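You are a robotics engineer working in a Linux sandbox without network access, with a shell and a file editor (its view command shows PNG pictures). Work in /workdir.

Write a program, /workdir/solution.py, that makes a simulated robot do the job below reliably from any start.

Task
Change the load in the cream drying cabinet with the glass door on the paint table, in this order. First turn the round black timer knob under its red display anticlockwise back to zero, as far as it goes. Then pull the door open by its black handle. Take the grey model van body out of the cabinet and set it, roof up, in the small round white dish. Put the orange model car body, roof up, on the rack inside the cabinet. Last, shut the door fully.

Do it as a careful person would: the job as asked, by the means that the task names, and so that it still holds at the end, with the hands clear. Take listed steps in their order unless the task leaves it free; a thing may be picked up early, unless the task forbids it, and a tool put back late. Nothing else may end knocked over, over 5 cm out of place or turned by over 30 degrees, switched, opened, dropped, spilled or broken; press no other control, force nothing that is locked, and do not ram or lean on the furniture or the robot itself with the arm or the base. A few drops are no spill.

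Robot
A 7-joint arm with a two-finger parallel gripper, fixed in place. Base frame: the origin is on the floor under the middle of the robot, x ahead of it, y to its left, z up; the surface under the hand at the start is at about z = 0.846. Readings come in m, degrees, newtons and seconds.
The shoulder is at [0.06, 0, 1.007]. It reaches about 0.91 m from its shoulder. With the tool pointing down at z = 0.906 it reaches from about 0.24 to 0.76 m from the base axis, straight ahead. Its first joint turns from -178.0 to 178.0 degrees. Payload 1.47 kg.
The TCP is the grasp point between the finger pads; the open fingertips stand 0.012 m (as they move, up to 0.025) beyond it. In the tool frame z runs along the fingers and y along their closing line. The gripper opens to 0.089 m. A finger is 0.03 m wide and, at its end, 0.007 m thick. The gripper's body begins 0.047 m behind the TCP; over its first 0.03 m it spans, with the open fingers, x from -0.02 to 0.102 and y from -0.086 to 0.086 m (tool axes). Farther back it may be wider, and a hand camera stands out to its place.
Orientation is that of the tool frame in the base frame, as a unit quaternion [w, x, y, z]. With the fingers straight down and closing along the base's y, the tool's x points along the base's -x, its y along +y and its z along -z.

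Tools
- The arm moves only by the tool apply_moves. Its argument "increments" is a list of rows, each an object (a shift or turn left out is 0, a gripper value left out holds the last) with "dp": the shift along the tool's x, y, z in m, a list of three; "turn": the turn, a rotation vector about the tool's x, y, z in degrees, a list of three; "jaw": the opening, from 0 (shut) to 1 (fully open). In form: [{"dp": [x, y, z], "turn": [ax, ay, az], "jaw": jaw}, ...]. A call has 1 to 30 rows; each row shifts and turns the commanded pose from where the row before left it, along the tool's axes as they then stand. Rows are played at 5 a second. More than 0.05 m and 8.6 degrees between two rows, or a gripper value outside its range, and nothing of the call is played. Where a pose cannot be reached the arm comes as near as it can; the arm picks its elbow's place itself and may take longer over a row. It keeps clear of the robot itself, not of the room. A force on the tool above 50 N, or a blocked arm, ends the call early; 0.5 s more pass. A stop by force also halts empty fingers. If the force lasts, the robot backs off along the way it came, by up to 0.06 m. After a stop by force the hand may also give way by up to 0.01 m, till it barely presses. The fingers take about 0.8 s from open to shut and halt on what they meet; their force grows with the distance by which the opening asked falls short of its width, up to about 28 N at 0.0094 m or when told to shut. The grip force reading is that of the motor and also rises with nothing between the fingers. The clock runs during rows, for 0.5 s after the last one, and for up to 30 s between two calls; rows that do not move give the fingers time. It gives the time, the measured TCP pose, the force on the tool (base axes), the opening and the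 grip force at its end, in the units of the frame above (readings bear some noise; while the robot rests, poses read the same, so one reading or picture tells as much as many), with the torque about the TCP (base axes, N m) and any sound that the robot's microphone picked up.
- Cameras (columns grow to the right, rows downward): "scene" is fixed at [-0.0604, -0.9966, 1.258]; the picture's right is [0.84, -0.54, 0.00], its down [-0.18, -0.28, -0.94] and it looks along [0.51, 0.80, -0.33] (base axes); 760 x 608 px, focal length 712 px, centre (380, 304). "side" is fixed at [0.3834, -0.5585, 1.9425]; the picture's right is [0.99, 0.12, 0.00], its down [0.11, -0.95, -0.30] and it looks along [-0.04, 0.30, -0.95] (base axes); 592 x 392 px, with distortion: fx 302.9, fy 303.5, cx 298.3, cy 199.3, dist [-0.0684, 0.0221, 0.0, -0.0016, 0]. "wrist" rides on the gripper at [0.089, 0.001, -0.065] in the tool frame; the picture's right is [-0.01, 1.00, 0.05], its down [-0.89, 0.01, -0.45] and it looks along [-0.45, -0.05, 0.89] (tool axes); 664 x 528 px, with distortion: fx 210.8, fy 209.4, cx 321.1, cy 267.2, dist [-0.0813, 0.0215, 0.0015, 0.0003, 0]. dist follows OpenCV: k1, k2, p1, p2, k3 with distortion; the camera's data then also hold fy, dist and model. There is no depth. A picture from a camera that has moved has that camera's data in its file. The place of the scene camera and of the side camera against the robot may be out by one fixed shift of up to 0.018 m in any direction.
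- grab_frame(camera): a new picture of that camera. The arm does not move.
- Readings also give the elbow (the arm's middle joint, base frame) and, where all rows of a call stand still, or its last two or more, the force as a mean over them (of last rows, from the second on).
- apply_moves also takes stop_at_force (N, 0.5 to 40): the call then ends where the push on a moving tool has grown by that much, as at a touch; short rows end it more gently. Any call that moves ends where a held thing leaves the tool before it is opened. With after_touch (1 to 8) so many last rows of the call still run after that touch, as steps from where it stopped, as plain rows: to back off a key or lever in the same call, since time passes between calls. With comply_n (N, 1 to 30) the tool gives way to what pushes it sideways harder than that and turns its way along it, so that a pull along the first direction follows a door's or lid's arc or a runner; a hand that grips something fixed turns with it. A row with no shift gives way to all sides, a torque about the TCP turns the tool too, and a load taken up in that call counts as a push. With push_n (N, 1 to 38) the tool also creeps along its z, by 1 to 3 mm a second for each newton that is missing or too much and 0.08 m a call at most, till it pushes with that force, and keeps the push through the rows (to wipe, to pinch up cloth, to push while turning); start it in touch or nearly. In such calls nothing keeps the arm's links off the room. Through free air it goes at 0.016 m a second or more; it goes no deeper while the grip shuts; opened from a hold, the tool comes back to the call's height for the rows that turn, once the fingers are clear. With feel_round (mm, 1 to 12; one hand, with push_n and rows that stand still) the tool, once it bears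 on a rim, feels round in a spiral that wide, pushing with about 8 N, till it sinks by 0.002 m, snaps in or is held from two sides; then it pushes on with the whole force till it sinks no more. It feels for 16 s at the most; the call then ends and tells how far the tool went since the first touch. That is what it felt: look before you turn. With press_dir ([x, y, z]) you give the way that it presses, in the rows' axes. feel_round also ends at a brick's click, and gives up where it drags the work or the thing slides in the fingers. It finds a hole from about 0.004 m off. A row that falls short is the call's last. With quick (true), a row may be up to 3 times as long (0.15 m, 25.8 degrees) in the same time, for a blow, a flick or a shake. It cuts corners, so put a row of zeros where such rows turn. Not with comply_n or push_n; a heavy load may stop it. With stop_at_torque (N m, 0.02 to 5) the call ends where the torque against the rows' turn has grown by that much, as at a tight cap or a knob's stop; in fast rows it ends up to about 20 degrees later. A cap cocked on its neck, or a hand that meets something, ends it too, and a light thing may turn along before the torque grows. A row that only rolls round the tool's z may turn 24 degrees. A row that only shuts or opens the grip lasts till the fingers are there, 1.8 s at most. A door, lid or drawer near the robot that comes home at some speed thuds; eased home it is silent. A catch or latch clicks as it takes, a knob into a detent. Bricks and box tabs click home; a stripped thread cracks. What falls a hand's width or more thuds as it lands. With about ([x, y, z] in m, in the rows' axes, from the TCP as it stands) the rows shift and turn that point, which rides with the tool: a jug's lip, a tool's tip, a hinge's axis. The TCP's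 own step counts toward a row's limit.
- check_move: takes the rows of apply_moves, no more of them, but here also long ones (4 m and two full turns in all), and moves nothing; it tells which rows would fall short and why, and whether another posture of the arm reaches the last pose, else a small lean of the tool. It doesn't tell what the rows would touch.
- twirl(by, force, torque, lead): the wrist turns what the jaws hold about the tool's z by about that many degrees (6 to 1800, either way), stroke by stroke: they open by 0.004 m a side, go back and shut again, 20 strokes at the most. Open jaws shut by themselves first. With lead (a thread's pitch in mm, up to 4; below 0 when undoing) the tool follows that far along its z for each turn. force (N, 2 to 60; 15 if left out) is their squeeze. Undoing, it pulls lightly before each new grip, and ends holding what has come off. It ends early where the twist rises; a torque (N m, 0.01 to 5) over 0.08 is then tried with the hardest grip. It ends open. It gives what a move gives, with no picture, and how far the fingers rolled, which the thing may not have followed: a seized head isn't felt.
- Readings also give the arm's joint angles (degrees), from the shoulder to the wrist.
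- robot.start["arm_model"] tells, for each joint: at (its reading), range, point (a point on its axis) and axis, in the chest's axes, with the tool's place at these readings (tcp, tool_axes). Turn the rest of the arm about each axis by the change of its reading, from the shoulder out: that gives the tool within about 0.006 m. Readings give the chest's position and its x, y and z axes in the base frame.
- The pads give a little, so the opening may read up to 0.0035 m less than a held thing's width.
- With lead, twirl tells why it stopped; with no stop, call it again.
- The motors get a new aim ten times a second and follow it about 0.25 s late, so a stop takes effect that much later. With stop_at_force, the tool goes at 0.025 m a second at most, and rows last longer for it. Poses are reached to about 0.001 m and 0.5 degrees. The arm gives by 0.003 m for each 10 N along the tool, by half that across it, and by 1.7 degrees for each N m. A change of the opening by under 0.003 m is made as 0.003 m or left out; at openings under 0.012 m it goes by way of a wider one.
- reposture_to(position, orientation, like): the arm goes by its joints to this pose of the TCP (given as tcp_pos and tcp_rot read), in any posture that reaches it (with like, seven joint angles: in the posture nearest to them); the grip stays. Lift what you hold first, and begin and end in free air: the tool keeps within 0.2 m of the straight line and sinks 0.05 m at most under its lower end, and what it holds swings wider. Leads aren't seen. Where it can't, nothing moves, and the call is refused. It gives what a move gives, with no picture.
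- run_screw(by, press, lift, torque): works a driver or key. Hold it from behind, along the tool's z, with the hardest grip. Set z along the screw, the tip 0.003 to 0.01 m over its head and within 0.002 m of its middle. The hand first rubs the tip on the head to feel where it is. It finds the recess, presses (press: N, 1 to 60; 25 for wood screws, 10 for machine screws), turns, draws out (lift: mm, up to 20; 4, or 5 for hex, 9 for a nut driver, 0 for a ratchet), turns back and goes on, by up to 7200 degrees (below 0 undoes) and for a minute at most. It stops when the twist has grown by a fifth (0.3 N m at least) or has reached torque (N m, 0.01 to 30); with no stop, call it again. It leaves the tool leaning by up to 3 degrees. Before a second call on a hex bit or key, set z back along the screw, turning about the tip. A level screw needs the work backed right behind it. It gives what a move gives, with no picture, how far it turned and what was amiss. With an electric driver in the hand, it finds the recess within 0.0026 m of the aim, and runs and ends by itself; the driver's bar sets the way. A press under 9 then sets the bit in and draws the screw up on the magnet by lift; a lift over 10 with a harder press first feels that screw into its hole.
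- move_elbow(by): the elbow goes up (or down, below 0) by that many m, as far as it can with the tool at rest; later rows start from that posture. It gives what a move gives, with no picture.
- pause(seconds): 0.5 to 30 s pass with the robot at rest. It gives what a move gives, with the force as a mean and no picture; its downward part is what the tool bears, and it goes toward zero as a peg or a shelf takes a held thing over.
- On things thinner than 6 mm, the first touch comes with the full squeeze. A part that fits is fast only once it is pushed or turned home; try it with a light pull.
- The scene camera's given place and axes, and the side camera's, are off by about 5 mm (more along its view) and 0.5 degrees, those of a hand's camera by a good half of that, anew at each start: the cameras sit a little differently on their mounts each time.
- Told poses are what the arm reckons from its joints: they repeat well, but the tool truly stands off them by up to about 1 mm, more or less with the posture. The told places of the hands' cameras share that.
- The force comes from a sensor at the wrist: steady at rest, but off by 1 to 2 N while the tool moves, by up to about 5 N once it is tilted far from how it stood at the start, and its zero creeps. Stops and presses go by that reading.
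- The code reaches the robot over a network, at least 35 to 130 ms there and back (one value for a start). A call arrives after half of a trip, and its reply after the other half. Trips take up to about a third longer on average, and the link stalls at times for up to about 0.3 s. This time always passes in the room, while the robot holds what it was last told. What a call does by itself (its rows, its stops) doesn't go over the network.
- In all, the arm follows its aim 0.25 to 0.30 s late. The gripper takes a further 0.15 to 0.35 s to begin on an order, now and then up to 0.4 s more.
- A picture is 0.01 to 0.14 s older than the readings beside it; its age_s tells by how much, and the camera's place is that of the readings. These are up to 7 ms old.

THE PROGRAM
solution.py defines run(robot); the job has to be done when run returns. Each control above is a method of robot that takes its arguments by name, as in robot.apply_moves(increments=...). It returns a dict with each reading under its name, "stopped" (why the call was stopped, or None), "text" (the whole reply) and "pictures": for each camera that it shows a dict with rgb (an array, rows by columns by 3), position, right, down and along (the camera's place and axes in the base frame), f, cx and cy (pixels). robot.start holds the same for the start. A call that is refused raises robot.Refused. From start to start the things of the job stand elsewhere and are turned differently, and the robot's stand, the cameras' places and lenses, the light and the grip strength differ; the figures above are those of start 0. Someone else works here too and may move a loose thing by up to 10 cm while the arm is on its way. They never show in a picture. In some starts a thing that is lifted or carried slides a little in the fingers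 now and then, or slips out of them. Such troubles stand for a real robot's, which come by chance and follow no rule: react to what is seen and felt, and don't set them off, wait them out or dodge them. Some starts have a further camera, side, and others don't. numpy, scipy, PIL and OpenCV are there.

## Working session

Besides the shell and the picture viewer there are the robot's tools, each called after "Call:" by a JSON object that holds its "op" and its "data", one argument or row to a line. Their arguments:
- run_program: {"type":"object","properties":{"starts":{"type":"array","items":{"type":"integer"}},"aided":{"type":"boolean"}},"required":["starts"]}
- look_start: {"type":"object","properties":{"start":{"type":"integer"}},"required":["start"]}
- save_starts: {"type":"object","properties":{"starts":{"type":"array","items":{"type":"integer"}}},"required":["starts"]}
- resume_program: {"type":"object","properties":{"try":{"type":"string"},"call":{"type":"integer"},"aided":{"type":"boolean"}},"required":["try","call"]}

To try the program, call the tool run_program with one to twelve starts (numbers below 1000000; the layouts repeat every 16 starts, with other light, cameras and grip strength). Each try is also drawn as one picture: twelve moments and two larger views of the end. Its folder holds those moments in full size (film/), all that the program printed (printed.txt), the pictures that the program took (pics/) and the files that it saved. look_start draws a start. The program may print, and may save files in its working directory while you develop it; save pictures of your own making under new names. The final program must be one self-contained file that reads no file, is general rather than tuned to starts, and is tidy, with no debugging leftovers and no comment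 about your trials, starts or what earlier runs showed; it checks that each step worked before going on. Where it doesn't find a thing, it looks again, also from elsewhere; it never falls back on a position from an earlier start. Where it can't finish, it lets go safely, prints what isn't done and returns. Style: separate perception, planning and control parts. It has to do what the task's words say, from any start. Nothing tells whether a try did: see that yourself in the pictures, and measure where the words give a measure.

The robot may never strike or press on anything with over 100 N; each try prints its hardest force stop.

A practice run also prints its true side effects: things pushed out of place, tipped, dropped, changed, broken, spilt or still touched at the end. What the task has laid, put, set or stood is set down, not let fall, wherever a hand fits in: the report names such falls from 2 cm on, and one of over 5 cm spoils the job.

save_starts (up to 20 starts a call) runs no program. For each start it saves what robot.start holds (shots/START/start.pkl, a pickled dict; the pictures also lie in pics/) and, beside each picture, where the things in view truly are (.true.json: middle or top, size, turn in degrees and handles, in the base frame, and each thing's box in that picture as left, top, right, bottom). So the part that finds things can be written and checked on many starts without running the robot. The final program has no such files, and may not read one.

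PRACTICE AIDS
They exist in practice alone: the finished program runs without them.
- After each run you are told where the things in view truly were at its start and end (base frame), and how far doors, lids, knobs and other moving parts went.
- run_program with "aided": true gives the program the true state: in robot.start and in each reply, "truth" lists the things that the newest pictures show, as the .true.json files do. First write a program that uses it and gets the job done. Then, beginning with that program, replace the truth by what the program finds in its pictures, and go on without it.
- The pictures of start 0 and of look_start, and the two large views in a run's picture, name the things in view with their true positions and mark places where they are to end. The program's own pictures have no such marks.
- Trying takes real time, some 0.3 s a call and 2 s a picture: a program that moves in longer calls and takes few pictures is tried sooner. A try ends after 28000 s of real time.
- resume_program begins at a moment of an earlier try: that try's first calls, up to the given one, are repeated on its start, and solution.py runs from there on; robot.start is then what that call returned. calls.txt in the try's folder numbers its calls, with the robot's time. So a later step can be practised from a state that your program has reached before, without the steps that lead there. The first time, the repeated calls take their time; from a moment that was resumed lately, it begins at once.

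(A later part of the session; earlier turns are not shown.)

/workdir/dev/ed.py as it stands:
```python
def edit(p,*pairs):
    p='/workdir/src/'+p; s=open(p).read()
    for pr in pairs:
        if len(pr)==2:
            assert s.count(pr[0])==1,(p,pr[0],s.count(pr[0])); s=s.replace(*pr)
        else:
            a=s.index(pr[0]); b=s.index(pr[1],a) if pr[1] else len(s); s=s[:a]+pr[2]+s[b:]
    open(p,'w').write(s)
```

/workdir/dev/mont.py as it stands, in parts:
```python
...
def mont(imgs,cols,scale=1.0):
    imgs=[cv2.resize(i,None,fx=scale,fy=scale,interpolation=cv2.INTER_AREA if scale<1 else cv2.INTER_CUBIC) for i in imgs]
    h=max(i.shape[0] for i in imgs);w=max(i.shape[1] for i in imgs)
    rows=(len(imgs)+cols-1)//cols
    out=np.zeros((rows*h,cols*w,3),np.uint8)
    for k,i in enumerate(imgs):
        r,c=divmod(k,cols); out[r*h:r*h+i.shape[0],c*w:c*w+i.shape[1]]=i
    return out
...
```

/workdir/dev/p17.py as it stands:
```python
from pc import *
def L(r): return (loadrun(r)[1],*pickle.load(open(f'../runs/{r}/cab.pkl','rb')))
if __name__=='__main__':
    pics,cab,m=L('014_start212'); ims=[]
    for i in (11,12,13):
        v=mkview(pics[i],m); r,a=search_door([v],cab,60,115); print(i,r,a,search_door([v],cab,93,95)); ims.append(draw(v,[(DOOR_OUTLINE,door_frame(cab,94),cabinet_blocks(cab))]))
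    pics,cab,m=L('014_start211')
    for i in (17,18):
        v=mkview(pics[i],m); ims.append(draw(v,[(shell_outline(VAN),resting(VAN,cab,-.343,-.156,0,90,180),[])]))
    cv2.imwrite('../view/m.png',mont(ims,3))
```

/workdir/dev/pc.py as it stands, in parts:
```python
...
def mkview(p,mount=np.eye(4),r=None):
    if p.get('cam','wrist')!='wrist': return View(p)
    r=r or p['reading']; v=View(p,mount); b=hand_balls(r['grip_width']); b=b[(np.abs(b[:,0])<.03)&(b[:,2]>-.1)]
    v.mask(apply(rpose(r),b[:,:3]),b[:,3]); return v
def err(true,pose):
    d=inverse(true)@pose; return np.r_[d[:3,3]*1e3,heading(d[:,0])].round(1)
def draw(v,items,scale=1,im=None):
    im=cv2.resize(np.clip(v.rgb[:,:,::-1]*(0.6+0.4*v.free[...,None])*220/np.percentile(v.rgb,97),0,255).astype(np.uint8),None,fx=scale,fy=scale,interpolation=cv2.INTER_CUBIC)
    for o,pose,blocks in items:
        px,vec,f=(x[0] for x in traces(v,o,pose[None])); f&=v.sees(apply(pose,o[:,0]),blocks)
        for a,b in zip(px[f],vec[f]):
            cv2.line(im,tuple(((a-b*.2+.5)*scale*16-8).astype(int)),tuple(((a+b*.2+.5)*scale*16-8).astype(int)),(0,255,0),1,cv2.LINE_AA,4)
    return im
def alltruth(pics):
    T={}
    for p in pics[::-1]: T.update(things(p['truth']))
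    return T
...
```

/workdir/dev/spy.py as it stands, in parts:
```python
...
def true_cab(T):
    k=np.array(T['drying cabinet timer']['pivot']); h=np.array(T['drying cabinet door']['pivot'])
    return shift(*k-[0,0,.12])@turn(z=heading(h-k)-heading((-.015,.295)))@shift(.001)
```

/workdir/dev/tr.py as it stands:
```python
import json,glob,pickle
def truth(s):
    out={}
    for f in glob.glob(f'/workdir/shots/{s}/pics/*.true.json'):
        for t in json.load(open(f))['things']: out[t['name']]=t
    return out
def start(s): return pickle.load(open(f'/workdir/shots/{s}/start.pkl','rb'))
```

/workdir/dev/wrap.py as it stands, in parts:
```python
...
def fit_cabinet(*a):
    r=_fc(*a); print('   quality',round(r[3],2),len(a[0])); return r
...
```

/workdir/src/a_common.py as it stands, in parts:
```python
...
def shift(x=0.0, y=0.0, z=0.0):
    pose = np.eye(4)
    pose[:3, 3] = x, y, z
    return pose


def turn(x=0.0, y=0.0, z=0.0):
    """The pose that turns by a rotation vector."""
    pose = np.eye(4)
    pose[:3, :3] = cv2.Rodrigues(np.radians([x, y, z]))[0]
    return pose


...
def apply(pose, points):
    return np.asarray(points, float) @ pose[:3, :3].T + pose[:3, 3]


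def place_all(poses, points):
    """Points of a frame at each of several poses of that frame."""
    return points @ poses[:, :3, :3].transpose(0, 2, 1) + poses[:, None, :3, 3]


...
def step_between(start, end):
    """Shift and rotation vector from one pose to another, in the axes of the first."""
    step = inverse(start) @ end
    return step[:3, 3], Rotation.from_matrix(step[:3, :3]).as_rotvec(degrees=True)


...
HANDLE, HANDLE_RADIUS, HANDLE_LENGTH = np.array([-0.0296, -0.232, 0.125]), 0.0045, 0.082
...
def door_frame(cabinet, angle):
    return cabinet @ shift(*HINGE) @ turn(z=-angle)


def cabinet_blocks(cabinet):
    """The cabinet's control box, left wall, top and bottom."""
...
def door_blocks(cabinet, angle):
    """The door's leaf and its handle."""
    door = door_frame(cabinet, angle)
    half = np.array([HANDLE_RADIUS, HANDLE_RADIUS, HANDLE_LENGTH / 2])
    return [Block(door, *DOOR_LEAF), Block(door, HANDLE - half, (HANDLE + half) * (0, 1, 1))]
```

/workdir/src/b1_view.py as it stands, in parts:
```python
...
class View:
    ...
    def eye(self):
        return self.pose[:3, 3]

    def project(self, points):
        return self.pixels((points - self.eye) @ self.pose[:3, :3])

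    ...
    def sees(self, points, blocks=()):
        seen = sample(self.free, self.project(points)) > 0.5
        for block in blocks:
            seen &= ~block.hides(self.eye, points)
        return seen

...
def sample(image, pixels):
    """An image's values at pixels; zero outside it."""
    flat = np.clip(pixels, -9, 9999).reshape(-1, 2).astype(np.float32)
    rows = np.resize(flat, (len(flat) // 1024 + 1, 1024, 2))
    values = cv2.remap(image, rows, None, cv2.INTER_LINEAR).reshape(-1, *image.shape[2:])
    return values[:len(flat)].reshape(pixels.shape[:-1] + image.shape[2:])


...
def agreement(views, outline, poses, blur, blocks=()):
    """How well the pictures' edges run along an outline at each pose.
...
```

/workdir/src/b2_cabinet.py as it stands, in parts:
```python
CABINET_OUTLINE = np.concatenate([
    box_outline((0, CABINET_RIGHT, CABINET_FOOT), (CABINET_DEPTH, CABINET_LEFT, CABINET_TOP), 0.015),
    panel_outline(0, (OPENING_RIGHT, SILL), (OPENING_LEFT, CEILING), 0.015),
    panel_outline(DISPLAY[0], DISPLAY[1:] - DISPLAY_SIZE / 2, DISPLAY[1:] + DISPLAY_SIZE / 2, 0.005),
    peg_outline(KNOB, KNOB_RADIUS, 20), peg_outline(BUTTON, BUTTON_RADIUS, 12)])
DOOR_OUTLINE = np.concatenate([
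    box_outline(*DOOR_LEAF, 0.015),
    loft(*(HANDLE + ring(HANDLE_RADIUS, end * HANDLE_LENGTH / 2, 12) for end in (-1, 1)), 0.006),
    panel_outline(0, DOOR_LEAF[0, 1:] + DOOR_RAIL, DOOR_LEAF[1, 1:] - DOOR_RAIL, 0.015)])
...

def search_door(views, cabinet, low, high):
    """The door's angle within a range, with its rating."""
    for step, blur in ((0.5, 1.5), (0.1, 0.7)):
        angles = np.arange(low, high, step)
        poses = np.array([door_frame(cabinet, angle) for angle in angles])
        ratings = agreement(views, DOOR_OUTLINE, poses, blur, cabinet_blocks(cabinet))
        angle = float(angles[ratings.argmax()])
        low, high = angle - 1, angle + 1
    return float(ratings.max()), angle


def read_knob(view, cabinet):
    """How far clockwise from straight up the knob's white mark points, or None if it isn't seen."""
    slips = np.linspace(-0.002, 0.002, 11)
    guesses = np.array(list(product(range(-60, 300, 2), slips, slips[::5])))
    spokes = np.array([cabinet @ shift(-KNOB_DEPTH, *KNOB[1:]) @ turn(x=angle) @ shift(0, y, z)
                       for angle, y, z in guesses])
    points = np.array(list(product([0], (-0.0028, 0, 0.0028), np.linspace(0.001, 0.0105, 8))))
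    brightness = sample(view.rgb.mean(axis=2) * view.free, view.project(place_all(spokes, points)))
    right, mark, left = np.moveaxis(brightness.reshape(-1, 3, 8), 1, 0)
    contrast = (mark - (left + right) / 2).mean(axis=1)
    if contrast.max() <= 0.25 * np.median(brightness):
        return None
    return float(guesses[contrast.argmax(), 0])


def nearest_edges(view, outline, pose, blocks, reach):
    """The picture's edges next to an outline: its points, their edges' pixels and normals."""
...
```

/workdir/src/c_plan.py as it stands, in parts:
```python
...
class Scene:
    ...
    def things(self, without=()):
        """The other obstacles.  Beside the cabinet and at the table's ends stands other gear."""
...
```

```bash
cd /workdir/dev && export OMP_NUM_THREADS=1 && python - <<'E'
from p17 import *
pics,cab,m=L('014_start212'); ims=[]
T=alltruth(pics); tc=true_cab(T)
for i in (11,12):
    v=mkview(pics[i],m); print(i,search_door([v],cab,60,115),search_door([v],cab,93,95),things(pics[i]['truth'])['drying cabinet door'])
    ims.append(draw(v,[(DOOR_OUTLINE,door_frame(cab,94),cabinet_blocks(cab)),(CABINET_OUTLINE,cab,cabinet_blocks(cab))],1.5))
cv2.imwrite('../view/m.png',mont(ims,2))
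for i in (5,10,11,12,30):
    t=things(pics[i]['truth']); print(i,t.get('drying cabinet'))
E
grep -n "" ../runs/014_start212/calls.log | sed -n 30,42p | cut -c1-260
```

```text
11 (0.33694134735277165, 78.59999999999997) (0.3112787982359225, 93.59999999999994) {'name': 'drying cabinet door', 'centre': [0.528, 0.141, 0.979], 'handles': [[0.432, 0.195, 0.979]], 'moves': 'turns', 'axis': [0.0, 0.0, -1.0], 'pivot': [0.655, 0.124, 0.954], 'now': 94.0, 'shut_open': [0.0, 110.0]}
12 (0.23879091234457464, 97.89999999999992) (0.23249460691145213, 95.2999999999999) {'name': 'drying cabinet door', 'centre': [0.528, 0.141, 0.979], 'handles': [[0.432, 0.195, 0.979]], 'moves': 'turns', 'axis': [0.0, 0.0, -1.0], 'pivot': [0.655, 0.124, 0.954], 'now': 94.0, 'shut_open': [0.0, 110.0]}
5 {'name': 'drying cabinet', 'centre': [0.761, -0.059, 0.972], 'size': [0.34, 0.22, 0.235], 'yaw': -97.0, 'tilt': 0, 'foot_top_z': [0.854, 1.089]}
10 {'name': 'drying cabinet', 'centre': [0.761, -0.059, 0.972], 'size': [0.34, 0.22, 0.235], 'yaw': -97.0, 'tilt': 0, 'foot_top_z': [0.854, 1.089]}
11 None
12 {'name': 'drying cabinet', 'centre': [0.761, -0.059, 0.972], 'size': [0.34, 0.22, 0.235], 'yaw': -97.0, 'tilt': 0, 'foot_top_z': [0.854, 1.089]}
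30 {'name': 'drying cabinet', 'centre': [0.761, -0.059, 0.972], 'size': [0.34, 0.22, 0.235], 'yaw': -97.0, 'tilt': 0, 'foot_top_z': [0.854, 1.089]}
30:  #41 apply 71.7 [0.5447, -0.0958, 1.0102] q [-102, 51, 111, 123, -58, 67, -144] F [-0.1, -0.1, -0.2] T [0.03, -0.02, 0.02] w 0.0316 0.0  {'mean force': [-0.08, -0.1, -0.11]} 
31:  #42 apply 74.6 [0.6022, -0.1027, 1.0007] q [-89, 49, 100, 112, -60, 65, -147] F [0.1, 0.0, -0.2] T [0.02, 0.0, 0.01] w 0.0316 0.0   
32:  #43 apply 76.4 [0.6022, -0.1039, 1.0007] q [-90, 49, 100, 112, -59, 65, -147] F [-0.9, -2.7, -0.2] T [0.25, -0.02, -0.05] w 0.01 27.1  {'mean force': [-0.55, -1.6, -0.15]} 
33:  #44 apply 83.0 [0.4281, 0.1807, 1.003] q [-96, 5, 132, 114, -18, 83, -44] F [2.7, -0.7, 5.9] T [0.05, -0.1, 0.03] w 0.01 26.4   
34:  #45 apply 83.8 [0.4313, 0.192, 1.0028] q [-96, 1, 131, 111, -15, 84, -42] F [0.8, -1.2, 6.9] T [0.15, -0.17, -0.12] w 0.01 26.9   
35:  #46 apply 86.0 [0.4314, 0.1921, 1.0028] q [-95, 1, 131, 111, -15, 84, -42] F [0.2, -0.1, -0.2] T [-0.01, 0.02, -0.01] w 0.0316 0.1  {'mean force': [0.29, -0.27, 0.07]} 
36:  #47 apply 87.4 [0.4377, 0.2468, 1.0111] q [-94, -10, 130, 101, -7, 86, -45] F [0.1, -0.1, 0.1] T [0.01, 0.0, 0.0] w 0.0316 0.1   
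37:  #48 pause 88.4 [0.4374, 0.2466, 1.0109] q [-94, -10, 130, 101, -7, 86, -45] F [0.3, 0.0, 0.0] T [0.0, 0.03, -0.01] w 0.0316 0.0  {'mean force': [0.12, -0.05, -0.06]} 
38:  #50 apply 90.2 [0.4374, 0.2466, 1.0109] q [-94, -10, 130, 101, -7, 86, -45] F [0.1, -0.1, 0.1] T [0.0, 0.01, -0.01] w 0.0476 0.2  {'mean force': [0.1, -0.03, -0.07]} 
39:  #51 apply 95.4 [0.4468, -0.049, 1.2199] q [-89, 64, 142, 102, -52, 108, -162] F [0.1, 0.1, -0.2] T [0.03, 0.01, 0.02] w 0.0476 0.1   
40:  #52 pause 96.4 [0.4466, -0.0497, 1.2199] q [-90, 64, 142, 102, -52, 108, -161] F [-0.1, -0.2, -0.2] T [0.05, -0.01, 0.02] w 0.0476 0.1  {'mean force': [0.04, -0.09, -0.18]} 
41:  #54 apply 99.9 [0.5349, -0.0922, 1.0028] q [-106, 86, 115, 145, -102, 71, -128] F [-0.1, 0.0, 0.0] T [0.03, 0.01, 0.02] w 0.0476 0.1   
42:  #55 pause 101.0 [0.5351, -0.0927, 1.003] q [-106, 86, 115, 145, -102, 71, -128] F [0.1, -0.1, 0.1] T [0.04, 0.03, 0.04] w 0.0476 0.0  {'mean force': [0.03, -0.1, -0.06]} 
```

View /workdir/view/m.png

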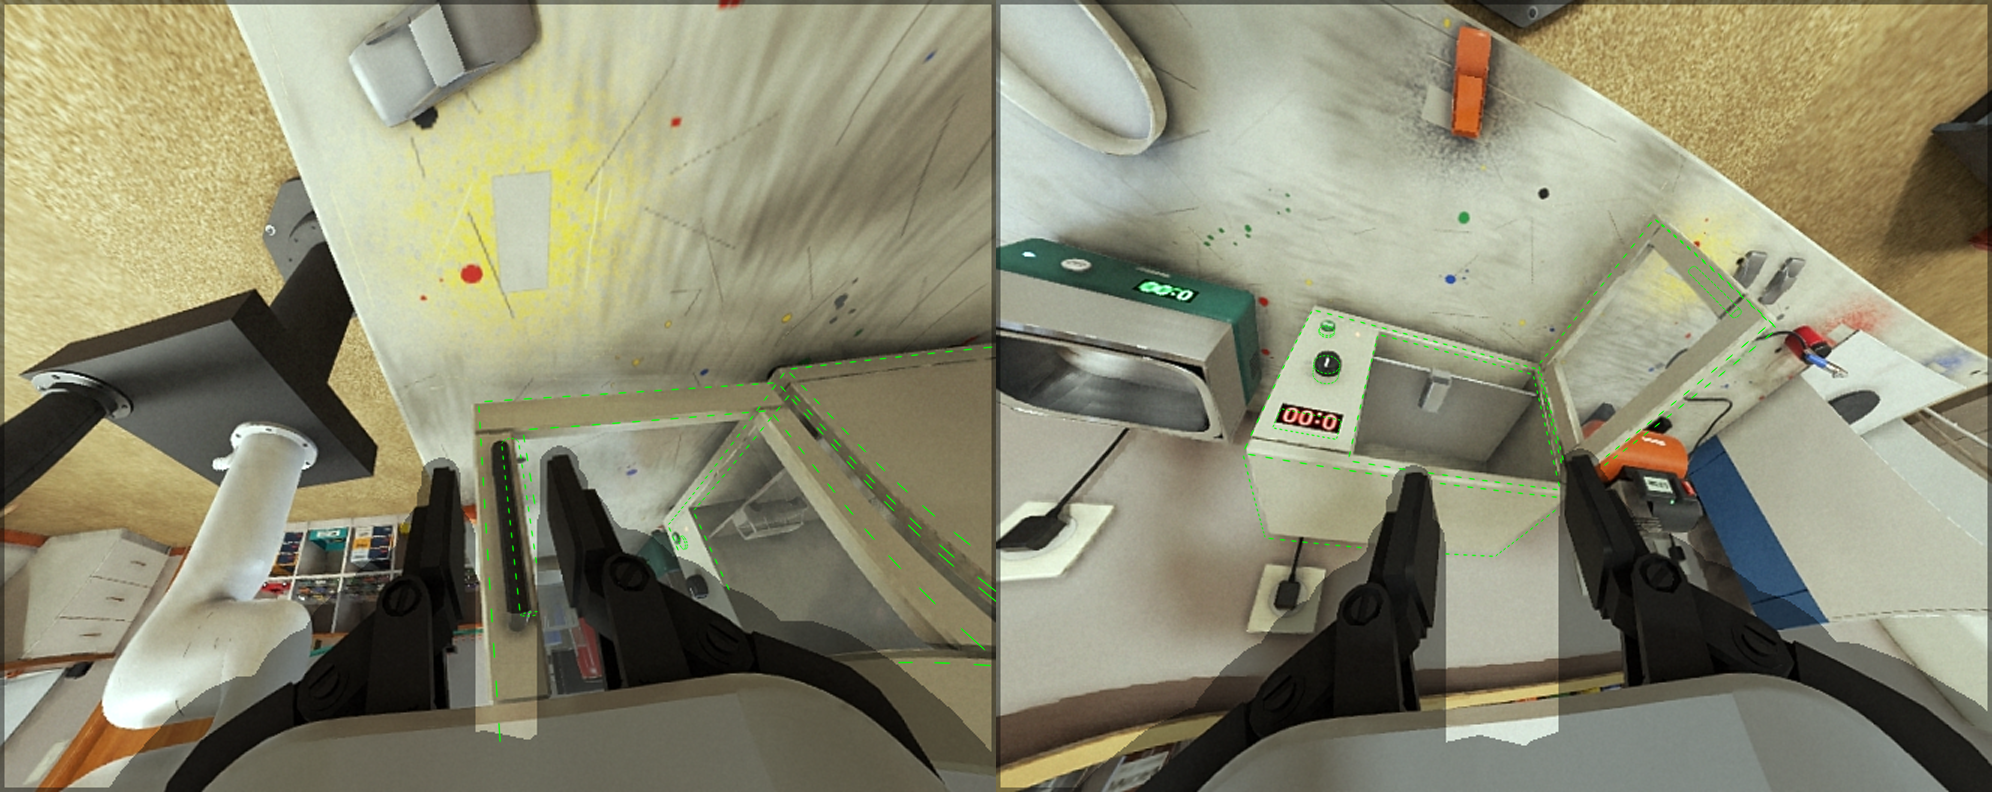

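```bash
cd /workdir/dev && export OMP_NUM_THREADS=1 && cat > p19.py <<'E'
from p17 import *
np.set_printoptions(linewidth=200,suppress=True)
def ms(m): return np.r_[m[:3,3]*1e3].round(1),step_between(np.eye(4),m)[1].round(2)
for d in sorted(glob.glob('../runs/01[34]_*')):
    r=d.split('/')[-1]; pics,cab,m=L(r); T=alltruth(pics); tc=true_cab(T); door=things(pics[3]['truth'])['drying cabinet door']['now']
    w=[i for i,p in enumerate(pics) if p['cam']=='wrist']
    print(r,door,w[:10],[pics[i]['tag'][:6] for i in w[:10]])
    for idx in (w[1:4],w[1:6],w[0:6],w[0:9]):
        t=time.time(); c,a,mm,q=fit_cabinet([mkview(pics[i]) for i in idx],cab,door)
        print('   ',len(idx),err(tc,c),round(a,1),*ms(mm),round(q,2),'%.1fs'%(time.time()-t), np.round(search_door([mkview(pics[w[9]],mm)],c,70,110),2),things(pics[w[9]]['truth'])['drying cabinet door']['now'])
E
python p19.py
```

```text
013_start108 12.5 [2, 3, 4, 5, 6, 7, 8, 9, 10, 11] ['locate', 'locate', 'locate', 'locate', 'survey', 'survey', 'knob_s', 'knob_s', 'knob_s', 'locate']
    3 [-1.3  0.2  1.3  0. ] 12.3 [-0.1 -2.8 -2.3] [-0.31 -0.27  0.18] 0.69 0.3s [  0.04 110.4 ] 12.5
    5 [-2.  -0.2  0.9 -0.1] 12.2 [ 0.5 -2.9 -2.5] [-0.22 -0.41  0.25] 0.7 0.6s [  0.03 110.4 ] 12.5
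    6 [-2.2 -0.2  0.8 -0.1] 12.2 [ 0.6 -2.9 -2.7] [-0.21 -0.4   0.24] 0.69 0.7s [  0.03 110.4 ] 12.5
    9 [-1.7  0.7  0.5  0.1] 12.3 [ 0.5 -2.6 -2.2] [-0.17 -0.27  0.2 ] 0.66 1.4s [  0.04 110.4 ] 12.5
013_start109 11.8 [2, 3, 4, 5, 6, 7, 8, 9, 10, 11] ['locate', 'locate', 'locate', 'locate', 'survey', 'survey', 'knob_s', 'knob_s', 'locate', 'locate']
    3 [-1.5 -0.6  0.1 -0.4] 11.7 [-0.6 -2.8  5.2] [ 0.32 -0.03 -0.18] 0.76 0.3s [ 0.63 92.5 ] 92.2
    5 [-0.6  0.  -0.2 -0.2] 11.7 [-1.2 -3.   5.8] [ 0.28  0.19 -0.18] 0.75 0.6s [ 0.69 92.3 ] 92.2
    6 [-0.3  0.1 -0.1 -0.2] 11.7 [-1.2 -3.   6. ] [ 0.27  0.19 -0.17] 0.75 0.7s [ 0.66 92.4 ] 92.2
    9 [-0.3  0.2  0.1 -0.2] 11.8 [-1.2 -2.7  6.2] [ 0.29  0.19 -0.18] 0.72 1.4s [ 0.67 92.4 ] 92.2
014_start208 0.0 [2, 3, 4, 5, 6, 7, 8, 9, 10, 11] ['locate', 'locate', 'locate', 'locate', 'survey', 'survey', 'knob_s', 'knob_s', 'locate', 'locate']
    3 [-0.3  0.4  0.4 -0.3] -0.1 [-0.2 -5.8 -0.9] [0.16 0.06 0.04] 0.72 0.3s [ 0.75 92.3 ] 92.5
    5 [-0.5  0.4 -0.2 -0.2] -0.1 [-0.9 -6.3 -1.2] [0.16 0.12 0.07] 0.72 0.6s [ 0.8 91.3] 92.5
    6 [-0.2  0.4 -0.2 -0.2] -0.1 [-1.1 -6.2 -1. ] [0.17 0.15 0.11] 0.7 0.7s [ 0.81 91.4 ] 92.5
    9 [-0.2  0.3  0.6 -0.2] -0.1 [-1.2 -5.7 -1.1] [0.13 0.15 0.06] 0.68 1.4s [ 0.69 91.6 ] 92.5
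014_start209 11.3 [2, 3, 4, 5, 6, 7, 8, 9, 10, 11] ['locate', 'locate', 'locate', 'locate', 'survey', 'survey', 'knob_s', 'knob_s', 'locate', 'locate']
    3 [-0.4 -0.7  1.3 -0. ] 11.2 [-0.7 -0.8  1. ] [ 0.18 -0.02 -0.13] 0.74 0.3s [ 0.83 92.3 ] 92.5
    5 [-0.3 -0.5  1.2 -0. ] 11.2 [-0.4 -1.   1. ] [ 0.15 -0.04 -0.11] 0.74 0.5s [ 0.84 92.3 ] 92.5
    6 [-0.4 -0.6  1.2 -0.1] 11.2 [-0.3 -0.9  1.1] [ 0.17 -0.09 -0.09] 0.74 0.7s [ 0.79 92.2 ] 92.5
    9 [-0.3 -0.4  0.8 -0.1] 11.2 [-0.1 -1.3  1.2] [ 0.17 -0.07 -0.1 ] 0.71 1.3s [ 0.82 92.2 ] 92.5
014_start211 12.4 [2, 3, 4, 5, 6, 7, 8, 9, 10, 11] ['locate', 'locate', 'locate', 'locate', 'survey', 'survey', 'knob_s', 'knob_s', 'locate', 'locate']
    3 [-0.7 -0.1 -0.1 -0.2] 12.3 [0.5 0.7 5.2] [ 0.09  0.11 -0.02] 0.66 0.3s [ 0.78 92.2 ] 92.0
    5 [-0.6  0.1 -0.  -0.1] 12.3 [-0.1  0.8  5.1] [0.08 0.2  0.02] 0.68 0.6s [ 0.78 92.1 ] 92.0
    6 [-0.5  0.2 -0.1 -0.1] 12.2 [-0.1  0.7  5.1] [0.06 0.21 0.02] 0.68 0.7s [ 0.79 92.1 ] 92.0
    9 [-0.6  0.2 -0.1 -0.2] 12.4 [0.3 1.  5.3] [0.12 0.15 0.06] 0.67 1.3s [ 0.76 91.9 ] 92.0
014_start212 0.0 [2, 3, 4, 5, 6, 7, 8, 9, 10, 11] ['locate', 'locate', 'locate', 'locate', 'survey', 'survey', 'knob_s', 'knob_s', 'locate', 'locate']
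    3 [ 2.1  0.6  0.4 -0.5] -0.0 [-0.1 -2.8  2.9] [ 0.47 -0.39 -0.27] 0.78 0.3s [ 0.34 78.8 ] 94.0
    5 [ 1.5  0.5  0.8 -0.3] -0.0 [-0.9 -2.1  1.9] [ 0.47 -0.27 -0.27] 0.76 0.6s [ 0.46 93.7 ] 94.0
    6 [ 0.3  1.   0.3 -0.3] -0.1 [-0.2 -2.9  0.8] [ 0.43 -0.26 -0.26] 0.76 0.8s [ 0.55 93.8 ] 94.0
    9 [-0.4 -1.   0.5 -0.3] -0.1 [-1.5 -2.9 -0.5] [ 0.47 -0.3  -0.28] 0.72 1.3s [ 0.54 94.6 ] 94.0
014_start214 11.5 [2, 3, 4, 5, 6, 7, 8, 9, 10, 11] ['locate', 'locate', 'locate', 'locate', 'survey', 'survey', 'knob_s', 'knob_s', 'locate', 'locate']
    3 [-0.8  0.3 -0.  -0.2] 11.5 [-2.4 -1.9 -3.4] [0.3  0.02 0.  ] 0.73 0.3s [ 0.66 92.7 ] 92.7
    5 [-0.4  0.7 -0.5 -0. ] 11.4 [-2.9 -2.3 -3. ] [ 0.31  0.18 -0.01] 0.74 0.6s [ 0.74 92.5 ] 92.7
    6 [-0.5  0.7 -0.6 -0. ] 11.4 [-3.2 -2.2 -2.9] [ 0.35  0.25 -0.03] 0.75 0.7s [ 0.76 92.5 ] 92.7
    9 [-0.3  0.5  0.1 -0.1] 11.5 [-2.9 -1.8 -2.9] [0.32 0.14 0.01] 0.74 1.3s [ 0.61 93.  ] 92.7
014_start218 0.0 [2, 3, 4, 5, 6, 7, 8, 9, 10, 11] ['locate', 'locate', 'locate', 'locate', 'survey', 'survey', 'knob_s', 'knob_s', 'locate', 'locate']
    3 [-0.9  0.  -0.  -0.3] -0.1 [-1.2 -3.8  3.8] [ 0.29 -0.07 -0.1 ] 0.79 0.3s [ 0.82 92.  ] 92.1
    5 [-0.4 -0.2  0.1 -0.2] -0.1 [-2.2 -3.4  3.9] [ 0.31  0.1  -0.15] 0.78 0.6s [ 0.83 92.  ] 92.1
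    6 [-0.5 -0.   0.  -0.2] -0.1 [-2.1 -3.5  3.9] [ 0.3   0.11 -0.16] 0.79 0.7s [ 0.87 92.  ] 92.1
    9 [-0.4  0.   0.2 -0.2] -0.1 [-1.9 -3.3  3.8] [ 0.3   0.1  -0.16] 0.76 1.4s [ 0.85 91.9 ] 92.1
```

```bash
cd /workdir/dev && export OMP_NUM_THREADS=1 && cat > p20.py <<'E'
from p17 import *
np.set_printoptions(linewidth=200,suppress=True)
def ms(m): return np.r_[m[:3,3]*1e3].round(1),step_between(np.eye(4),m)[1].round(2)
def fit2(views, cabinet, doors, lens):
    count = len(views)
    spread = np.r_[[0.05] * 3, 10, 10, 0.003, 0.003, 0.004, [0.3] * 3, np.array([.01,3,3,.01])*lens,[0.0004,.0004,.0004,.03,.03,.03] * count]
    f0,c0,d0=views[0].focal.copy(),views[0].centre.copy(),views[0].distortion.copy()
    def unpack(values):
        values = values * spread
        mount = shift(*values[5:8]) @ turn(*values[8:11])
        for v in views: v.focal=f0*(1+values[11]); v.centre=c0+values[12:14]; v.distortion=d0+[values[14],0,0,0,0]
        cameras = [shift(*slip[:3]) @ view.told @ mount@turn(*slip[3:])
                   for view, slip in zip(views, values[15:].reshape(count, 6))]
        return cabinet @ shift(*values[:3]) @ turn(z=values[3]), doors + values[4], mount, cameras
    def misses(values, edges):
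        body, angle, _, cameras = unpack(values)
        parts = product(zip(views, map(inverse, cameras)), (body, door_frame(body, angle)))
        return np.concatenate([
            ((view.pixels(apply(camera @ pose, points)) - pixels) * normals).sum(axis=1)
            for ((view, camera), pose), (points, pixels, normals) in zip(parts, edges)])
    def residuals(values, edges, scale):
        miss = misses(values, edges) / scale
        return np.r_[0.7 * np.sign(miss) * np.sqrt(np.log1p(miss ** 2)), values]
    values, shares = np.zeros(len(spread)), []
    for reach in (8, 6, 4, 3, 2, 2):
        body, angle, _, cameras = unpack(values)
        blocks, edges = cabinet_blocks(body) + door_blocks(body, angle)[:1], []
        for view, view.pose in zip(views, cameras):
            edges += [nearest_edges(view, CABINET_OUTLINE, body, blocks, reach),
                      nearest_edges(view, DOOR_OUTLINE, door_frame(body, angle), blocks, reach)]
        r = least_squares(residuals, values, args=(edges, reach / 4), max_nfev=8); values=r.x
        shares.append(np.abs(misses(values, edges)) < 0.7)
    return (*unpack(values)[:3], shares[-1].sum() / max(len(shares[0]), 100),(values*spread)[11:15],r.cost/len(shares[-1]))
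for d in sorted(glob.glob('../runs/01[34]_*')):
    r=d.split('/')[-1]; pics,cab,m=L(r); T=alltruth(pics); tc=true_cab(T); door=things(pics[3]['truth'])['drying cabinet door']['now']
    w=[i for i,p in enumerate(pics) if p['cam']=='wrist']
    print(r,door,[ (np.round(cab[:3,:3].T@pics[i]['along'],1).tolist()) for i in w[:9]])
    for idx,lens in ((w[0:6],0),(w[0:6],1),(w[0:9],0),(w[0:9],1)):
        t=time.time(); c,a,mm,q,l,cost=fit2([mkview(pics[i]) for i in idx],cab,door,lens)
        print('   ',len(idx),err(tc,c),round(a,1),*ms(mm),round(q,2),l.round(3),round(cost,3))
E
python p20.py
```

```text
013_start108 12.5 [[0.4, 0.1, -0.9], [0.8, 0.0, -0.5], [0.9, -0.3, -0.2], [0.7, 0.7, -0.1], [0.5, 0.1, -0.9], [0.5, 0.1, -0.9], [1.0, -0.0, 0.1], [0.6, 0.8, -0.1], [0.6, 0.6, -0.5]]
    6 [-2.3 -0.1  0.7 -0.1] 12.2 [ 0.6 -2.9 -2.7] [-0.2  -0.4   0.24] 0.69 [-0. -0. -0.  0.] 0.167
    6 [-2.   0.   0.5  0. ] 12.3 [ 0.4 -3.5 -4. ] [-0.28 -0.3   0.19] 0.7 [ 0.004  0.18  -0.032  0.002] 0.164
    9 [-1.6  0.7  0.4  0.1] 12.3 [ 0.5 -2.6 -2.2] [-0.17 -0.27  0.2 ] 0.67 [-0. -0. -0. -0.] 0.181
    9 [-1.5  0.7  0.4  0.1] 12.3 [ 0.5 -2.9 -3. ] [-0.17 -0.26  0.2 ] 0.67 [ 0.003  0.02  -0.241  0.001] 0.178
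013_start109 11.8 [[0.4, 0.4, -0.8], [0.9, -0.1, -0.4], [1.0, -0.3, -0.1], [0.8, 0.6, 0.0], [0.5, 0.3, -0.8], [0.5, 0.3, -0.8], [0.9, -0.3, -0.2], [0.9, -0.3, 0.2], [0.3, -0.2, -1.0]]
    6 [-0.3  0.  -0.1 -0.2] 11.7 [-1.3 -2.9  6. ] [ 0.28  0.2  -0.17] 0.75 [ 0. -0. -0. -0.] 0.142
    6 [-0.3 -0.1 -0.3 -0.2] 11.8 [-1.1 -2.8  5.1] [ 0.19  0.26 -0.18] 0.75 [ 0.003  0.441  0.622 -0.   ] 0.14
    9 [-0.3  0.2  0.1 -0.2] 11.8 [-1.3 -2.6  6.1] [ 0.31  0.2  -0.18] 0.72 [ 0. -0.  0.  0.] 0.16
    9 [-0.4  0.2  0.1 -0.2] 11.8 [-1.3 -2.5  6.3] [ 0.18  0.2  -0.19] 0.71 [-0.001 -0.043  0.624 -0.001] 0.157
014_start208 0.0 [[0.6, -0.1, -0.8], [0.9, -0.1, -0.4], [0.9, -0.5, -0.0], [0.8, 0.6, 0.0], [0.6, -0.1, -0.8], [0.5, 0.3, -0.8], [0.8, 0.5, 0.3], [0.8, 0.5, -0.3], [0.3, 0.1, -0.9]]
    6 [-0.2  0.4 -0.1 -0.1] -0.1 [-1.2 -6.2 -1. ] [0.17 0.16 0.1 ] 0.7 [ 0. -0.  0.  0.] 0.16
    6 [-0.2  0.5 -0.  -0.1] -0.1 [-0.8 -5.8 -1.6] [0.11 0.22 0.09] 0.71 [0.002 0.465 0.44  0.001] 0.159
    9 [-0.2  0.3  0.6 -0.2] -0.1 [-1.2 -5.7 -1.1] [0.14 0.15 0.06] 0.68 [-0.  0.  0.  0.] 0.174
    9 [-0.1  0.4  0.6 -0.1] -0.1 [-1.1 -5.8 -1. ] [0.03 0.33 0.09] 0.67 [-0.001  0.753  0.452  0.001] 0.174
014_start209 11.3 [[0.5, -0.0, -0.9], [0.9, -0.0, -0.5], [0.9, -0.5, -0.1], [0.7, 0.7, -0.1], [0.6, 0.0, -0.8], [0.4, -0.3, -0.9], [0.6, 0.8, 0.2], [0.6, 0.4, -0.7], [0.7, -0.1, -0.7]]
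    6 [-0.4 -0.7  1.2 -0.1] 11.2 [-0.4 -0.9  1. ] [ 0.17 -0.08 -0.09] 0.74 [-0.  0. -0. -0.] 0.139
    6 [-0.4 -0.6  1.2 -0. ] 11.2 [-0.2 -0.7  0.2] [ 0.12 -0.06 -0.11] 0.75 [0.002 0.188 0.413 0.001] 0.137
    9 [-0.3 -0.4  0.8 -0. ] 11.2 [-0.2 -1.3  1.2] [ 0.17 -0.07 -0.1 ] 0.71 [ 0. -0. -0.  0.] 0.15
    9 [-0.3 -0.4  0.9 -0. ] 11.2 [-0.4 -1.1  0.4] [ 0.12 -0.09 -0.11] 0.71 [ 0.003 -0.256  0.361 -0.   ] 0.153
014_start211 12.4 [[0.4, -0.3, -0.9], [0.8, -0.2, -0.5], [0.9, -0.3, -0.2], [0.7, 0.7, -0.1], [0.5, -0.3, -0.8], [0.4, 0.3, -0.8], [1.0, -0.2, -0.1], [1.0, -0.2, 0.2], [0.8, -0.1, -0.6]]
    6 [-0.5  0.2 -0.1 -0.1] 12.3 [-0.2  0.6  5.1] [0.04 0.22 0.02] 0.67 [-0.  0.  0. -0.] 0.166
    6 [-0.5  0.1 -0.  -0.1] 12.3 [-0.3  1.   4.4] [-0.08  0.19 -0.  ] 0.68 [ 0.003 -0.139  0.757 -0.002] 0.164
    9 [-0.6  0.2 -0.1 -0.2] 12.4 [0.3 1.  5.3] [0.11 0.15 0.06] 0.67 [ 0. -0.  0. -0.] 0.174
    9 [-0.6  0.2 -0.1 -0.2] 12.3 [0.2 1.2 5.6] [-0.04  0.14  0.06] 0.69 [-0.001 -0.097  0.796 -0.001] 0.175
014_start212 0.0 [[0.4, 0.1, -0.9], [0.8, -0.0, -0.5], [0.9, -0.3, -0.2], [0.8, 0.6, -0.1], [0.5, 0.0, -0.9], [0.4, 0.3, -0.9], [1.0, -0.2, -0.0], [1.0, -0.1, 0.2], [0.7, 0.0, -0.7]]
    6 [ 0.2  0.9  0.3 -0.3] -0.1 [-0.1 -3.1  0.8] [ 0.42 -0.28 -0.27] 0.76 [-0. -0.  0. -0.] 0.165
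    6 [ 0.2  1.1  0.1 -0.2] -0.0 [ 0.5 -3.3 -0.4] [ 0.44 -0.03 -0.3 ] 0.77 [ 0.002  1.34  -0.127  0.005] 0.16
    9 [-0.4 -1.   0.5 -0.3] -0.1 [-1.5 -3.  -0.6] [ 0.46 -0.3  -0.29] 0.73 [0. 0. 0. 0.] 0.185
    9 [-0.5 -1.   0.5 -0.2] -0.0 [-1.  -2.8 -2.6] [ 0.52 -0.02 -0.31] 0.74 [ 0.007  1.549 -0.144  0.001] 0.181
014_start214 11.5 [[0.4, 0.3, -0.9], [0.9, -0.1, -0.5], [0.9, -0.5, -0.1], [0.8, 0.6, -0.0], [0.5, 0.3, -0.8], [0.5, 0.3, -0.8], [1.0, -0.2, -0.2], [1.0, -0.2, 0.1], [0.8, -0.5, -0.2]]
    6 [-0.4  0.6 -0.7 -0. ] 11.4 [-3.3 -2.4 -2.9] [ 0.34  0.25 -0.03] 0.75 [ 0. -0.  0.  0.] 0.14
    6 [-0.4  0.5 -0.9 -0. ] 11.4 [-2.8 -2.3 -4.1] [ 0.26  0.22 -0.02] 0.75 [0.004 0.326 0.435 0.001] 0.138
    9 [-0.3  0.5  0.1 -0.1] 11.5 [-2.9 -1.8 -2.9] [0.32 0.14 0.01] 0.74 [-0. -0. -0.  0.] 0.143
    9 [-0.3  0.5  0.1 -0.1] 11.5 [-2.8 -1.7 -3.1] [0.27 0.15 0.  ] 0.75 [0.    0.142 0.291 0.   ] 0.144
014_start218 0.0 [[0.5, 0.0, -0.9], [0.9, 0.0, -0.5], [0.9, -0.3, -0.2], [0.7, 0.7, -0.1], [0.5, 0.1, -0.8], [0.4, 0.3, -0.9], [1.0, -0.2, 0.0], [1.0, -0.1, 0.2], [0.7, 0.1, -0.7]]
    6 [-0.5 -0.1  0.1 -0.2] -0.1 [-2.2 -3.4  3.8] [ 0.3   0.11 -0.16] 0.79 [ 0. -0.  0. -0.] 0.127
    6 [-0.4 -0.1  0.3 -0.1] -0.1 [-2.2 -3.   2.9] [ 0.19  0.09 -0.19] 0.79 [ 0.002 -0.04   0.623  0.002] 0.128
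    9 [-0.4  0.   0.2 -0.2] -0.1 [-2.  -3.2  3.8] [ 0.31  0.11 -0.17] 0.76 [-0. -0. -0. -0.] 0.145
    9 [-0.4  0.   0.3 -0.2] -0.1 [-1.8 -3.   3.1] [ 0.16  0.04 -0.18] 0.75 [ 0.002 -0.115  0.754  0.001] 0.144
```

```bash
cd /workdir/dev && export OMP_NUM_THREADS=1 && python - <<'E'
from ed import edit
edit('b2_cabinet.py',('def search_door(','def read_knob(','''def door_rating(views, cabinet, poses, blur):
    """How well the pictures show the door at each pose, by its edges and its black handle."""
    rating = agreement(views, DOOR_OUTLINE, poses, blur, cabinet_blocks(cabinet))
    bar = place_all(poses, HANDLE + np.outer(np.linspace(-0.03, 0.03, 5), (0, 0, 1)))
    for view in views:
        outside = ((view.eye - poses[:, :3, 3]) * poses[:, :3, 0]).sum(axis=1) < 0
        pale = np.clip(3 * sample(view.colours, view.project(bar)).max(axis=2) - 1, 0, 1)
        rating -= 0.4 * outside * (pale * view.sees(bar)).mean(axis=1) / len(views)
    return rating


def search_door(views, cabinet, low, high):
    """The door's angle within a range, or None.  The door may seem a little off its hinge."""
    slips, middle = np.mgrid[-1:2, -1:2].reshape(2, -1).T, np.zeros(2)
    for step, slip, blur in ((1.0, 0.0015, 2), (0.4, 0.0008, 1), (0.15, 0.0004, 0.7)):
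        guesses = list(product(np.arange(low, high, step), middle + slip * slips))
        ratings = door_rating(views, cabinet, np.array(
            [door_frame(cabinet, angle) @ shift(0, *off) for angle, off in guesses]), blur)
        angle, middle = guesses[ratings.argmax()]
        low, high = angle - 2 * step, angle + 2 * step
    return float(angle) if ratings.max() > 0.4 else None


'''))
E
cat > p21.py <<'E'
from p17 import *
import pc
np.set_printoptions(linewidth=200,suppress=True)
R=[]
_d=pc.door_rating
def dr(*a):
    r=_d(*a); R.append(r.max()); return r
pc.door_rating=dr
for d in sorted(glob.glob('../runs/01[34]_*')):
    r=d.split('/')[-1]; pics,cab,m=L(r); T=alltruth(pics); door=things(pics[3]['truth'])['drying cabinet door']['now']
    w=[i for i,p in enumerate(pics) if p['cam']=='wrist']
    if len(sys.argv)>1: cab,_,m,q=fit_cabinet([mkview(pics[i]) for i in w[:8]],cab,door)
    o=[]
    for i in [i for i in w if 'door' in pics[i]['tag']][:4]+[3]+[i for i in w if 'locate_shell' in pics[i]['tag']][:1]:
        v=mkview(pics[i],m); t=things(pics[i]['truth'])['drying cabinet door']['now']; t0=time.time()
        a=search_door([v],cab,-2,120); r1=R[-1]; t0=time.time()-t0
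        f=[]
        for lo,hi in ((-2,t-8),(t+8,120)):
            if hi>lo: search_door([v],cab,lo,hi); f.append(R[-1])
        o.append(f'{t:.0f}:{a and round(a-t,1)} {r1:.2f}/{max(f):.2f}')
    print(r[-3:],' | '.join(o),round(t0,1))
E
python p21.py; python p21.py 1
```

```text
108 12:-0.4 1.15/0.62 | 92:-0.5 0.82/0.52 | 12:-0.3 0.97/0.64 | 92:None 0.15/0.13 0.4
109 12:-0.0 0.72/0.24 | 92:-0.2 0.70/0.10 | 92:-0.6 0.86/0.19 | 0:-0.8 1.09/0.48 | 12:0.0 1.09/0.56 | 92:None 0.19/0.16 0.4
208 0:-0.1 0.94/0.24 | 92:-1.7 0.79/0.39 | 92:-0.8 0.80/0.29 | 0:-0.6 0.99/0.39 | 0:-0.5 1.11/0.34 | 92:None 0.22/0.17 0.4
209 11:-0.3 1.23/0.68 | 92:-0.2 0.85/0.47 | 92:-0.1 0.94/0.39 | 0:-0.2 1.26/0.25 | 11:-0.2 1.09/0.64 | 92:None 0.28/0.28 0.4
211 12:-0.0 1.20/0.66 | 92:-0.3 0.85/0.44 | 92:0.0 0.85/0.47 | 0:-0.1 1.21/0.30 | 12:-0.4 1.12/0.61 | 92:None 0.31/0.31 0.4
212 0:1.2 1.00/0.20 | 94:-1.0 0.59/0.45 | 94:-1.5 0.43/0.27 | 94:None 0.36/0.36 | 0:-0.1 1.12/0.56 0.4
214 12:-0.2 1.11/0.25 | 93:-0.4 0.83/0.28 | 93:-0.2 0.96/0.52 | 0:-0.2 1.29/0.24 | 12:-0.4 0.94/0.47 | 93:None 0.23/0.23 0.4
218 0:-0.1 1.33/0.28 | 92:-0.2 0.93/0.52 | 92:-0.5 0.99/0.63 | 0:-0.1 1.31/0.38 | 0:-0.5 1.17/0.56 | 92:None 0.23/0.23 0.3
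108 12:-0.3 1.11/0.62 | 92:-0.7 0.82/0.54 | 12:-0.1 0.96/0.64 | 92:None 0.15/0.13 0.3
109 12:0.3 0.78/0.11 | 92:-0.1 0.71/0.11 | 92:-0.9 0.82/0.20 | 0:-0.8 1.09/0.45 | 12:0.2 1.08/0.56 | 92:None 0.14/0.16 0.3
208 0:-0.1 0.94/0.24 | 92:-1.5 0.80/0.37 | 92:-0.4 0.81/0.30 | 0:-0.2 1.00/0.44 | 0:-0.4 1.11/0.34 | 92:None 0.22/0.19 0.3
209 11:-0.0 1.24/0.68 | 92:-0.4 0.85/0.48 | 92:0.0 0.92/0.52 | 0:-0.2 1.26/0.33 | 11:-0.2 1.09/0.64 | 92:None 0.19/0.19 0.3
211 12:-0.1 1.20/0.65 | 92:-0.4 0.83/0.48 | 92:-0.1 0.84/0.51 | 0:0.2 1.21/0.27 | 12:-0.2 1.12/0.63 | 92:None 0.31/0.31 0.3
212 0:0.7 1.16/0.20 | 94:-0.6 0.70/0.38 | 94:-0.9 0.54/0.34 | 94:None 0.39/0.39 | 0:-0.1 1.12/0.55 0.3
214 12:-0.3 1.10/0.15 | 93:-0.6 0.84/0.27 | 93:-0.2 0.94/0.51 | 0:-0.2 1.26/0.21 | 12:-0.3 0.94/0.45 | 93:None 0.24/0.24 0.3
218 0:-0.1 1.34/0.28 | 92:-0.1 0.93/0.52 | 92:-0.2 1.00/0.61 | 0:-0.1 1.30/0.37 | 0:-0.2 1.18/0.56 | 92:None 0.23/0.23 0.3
```

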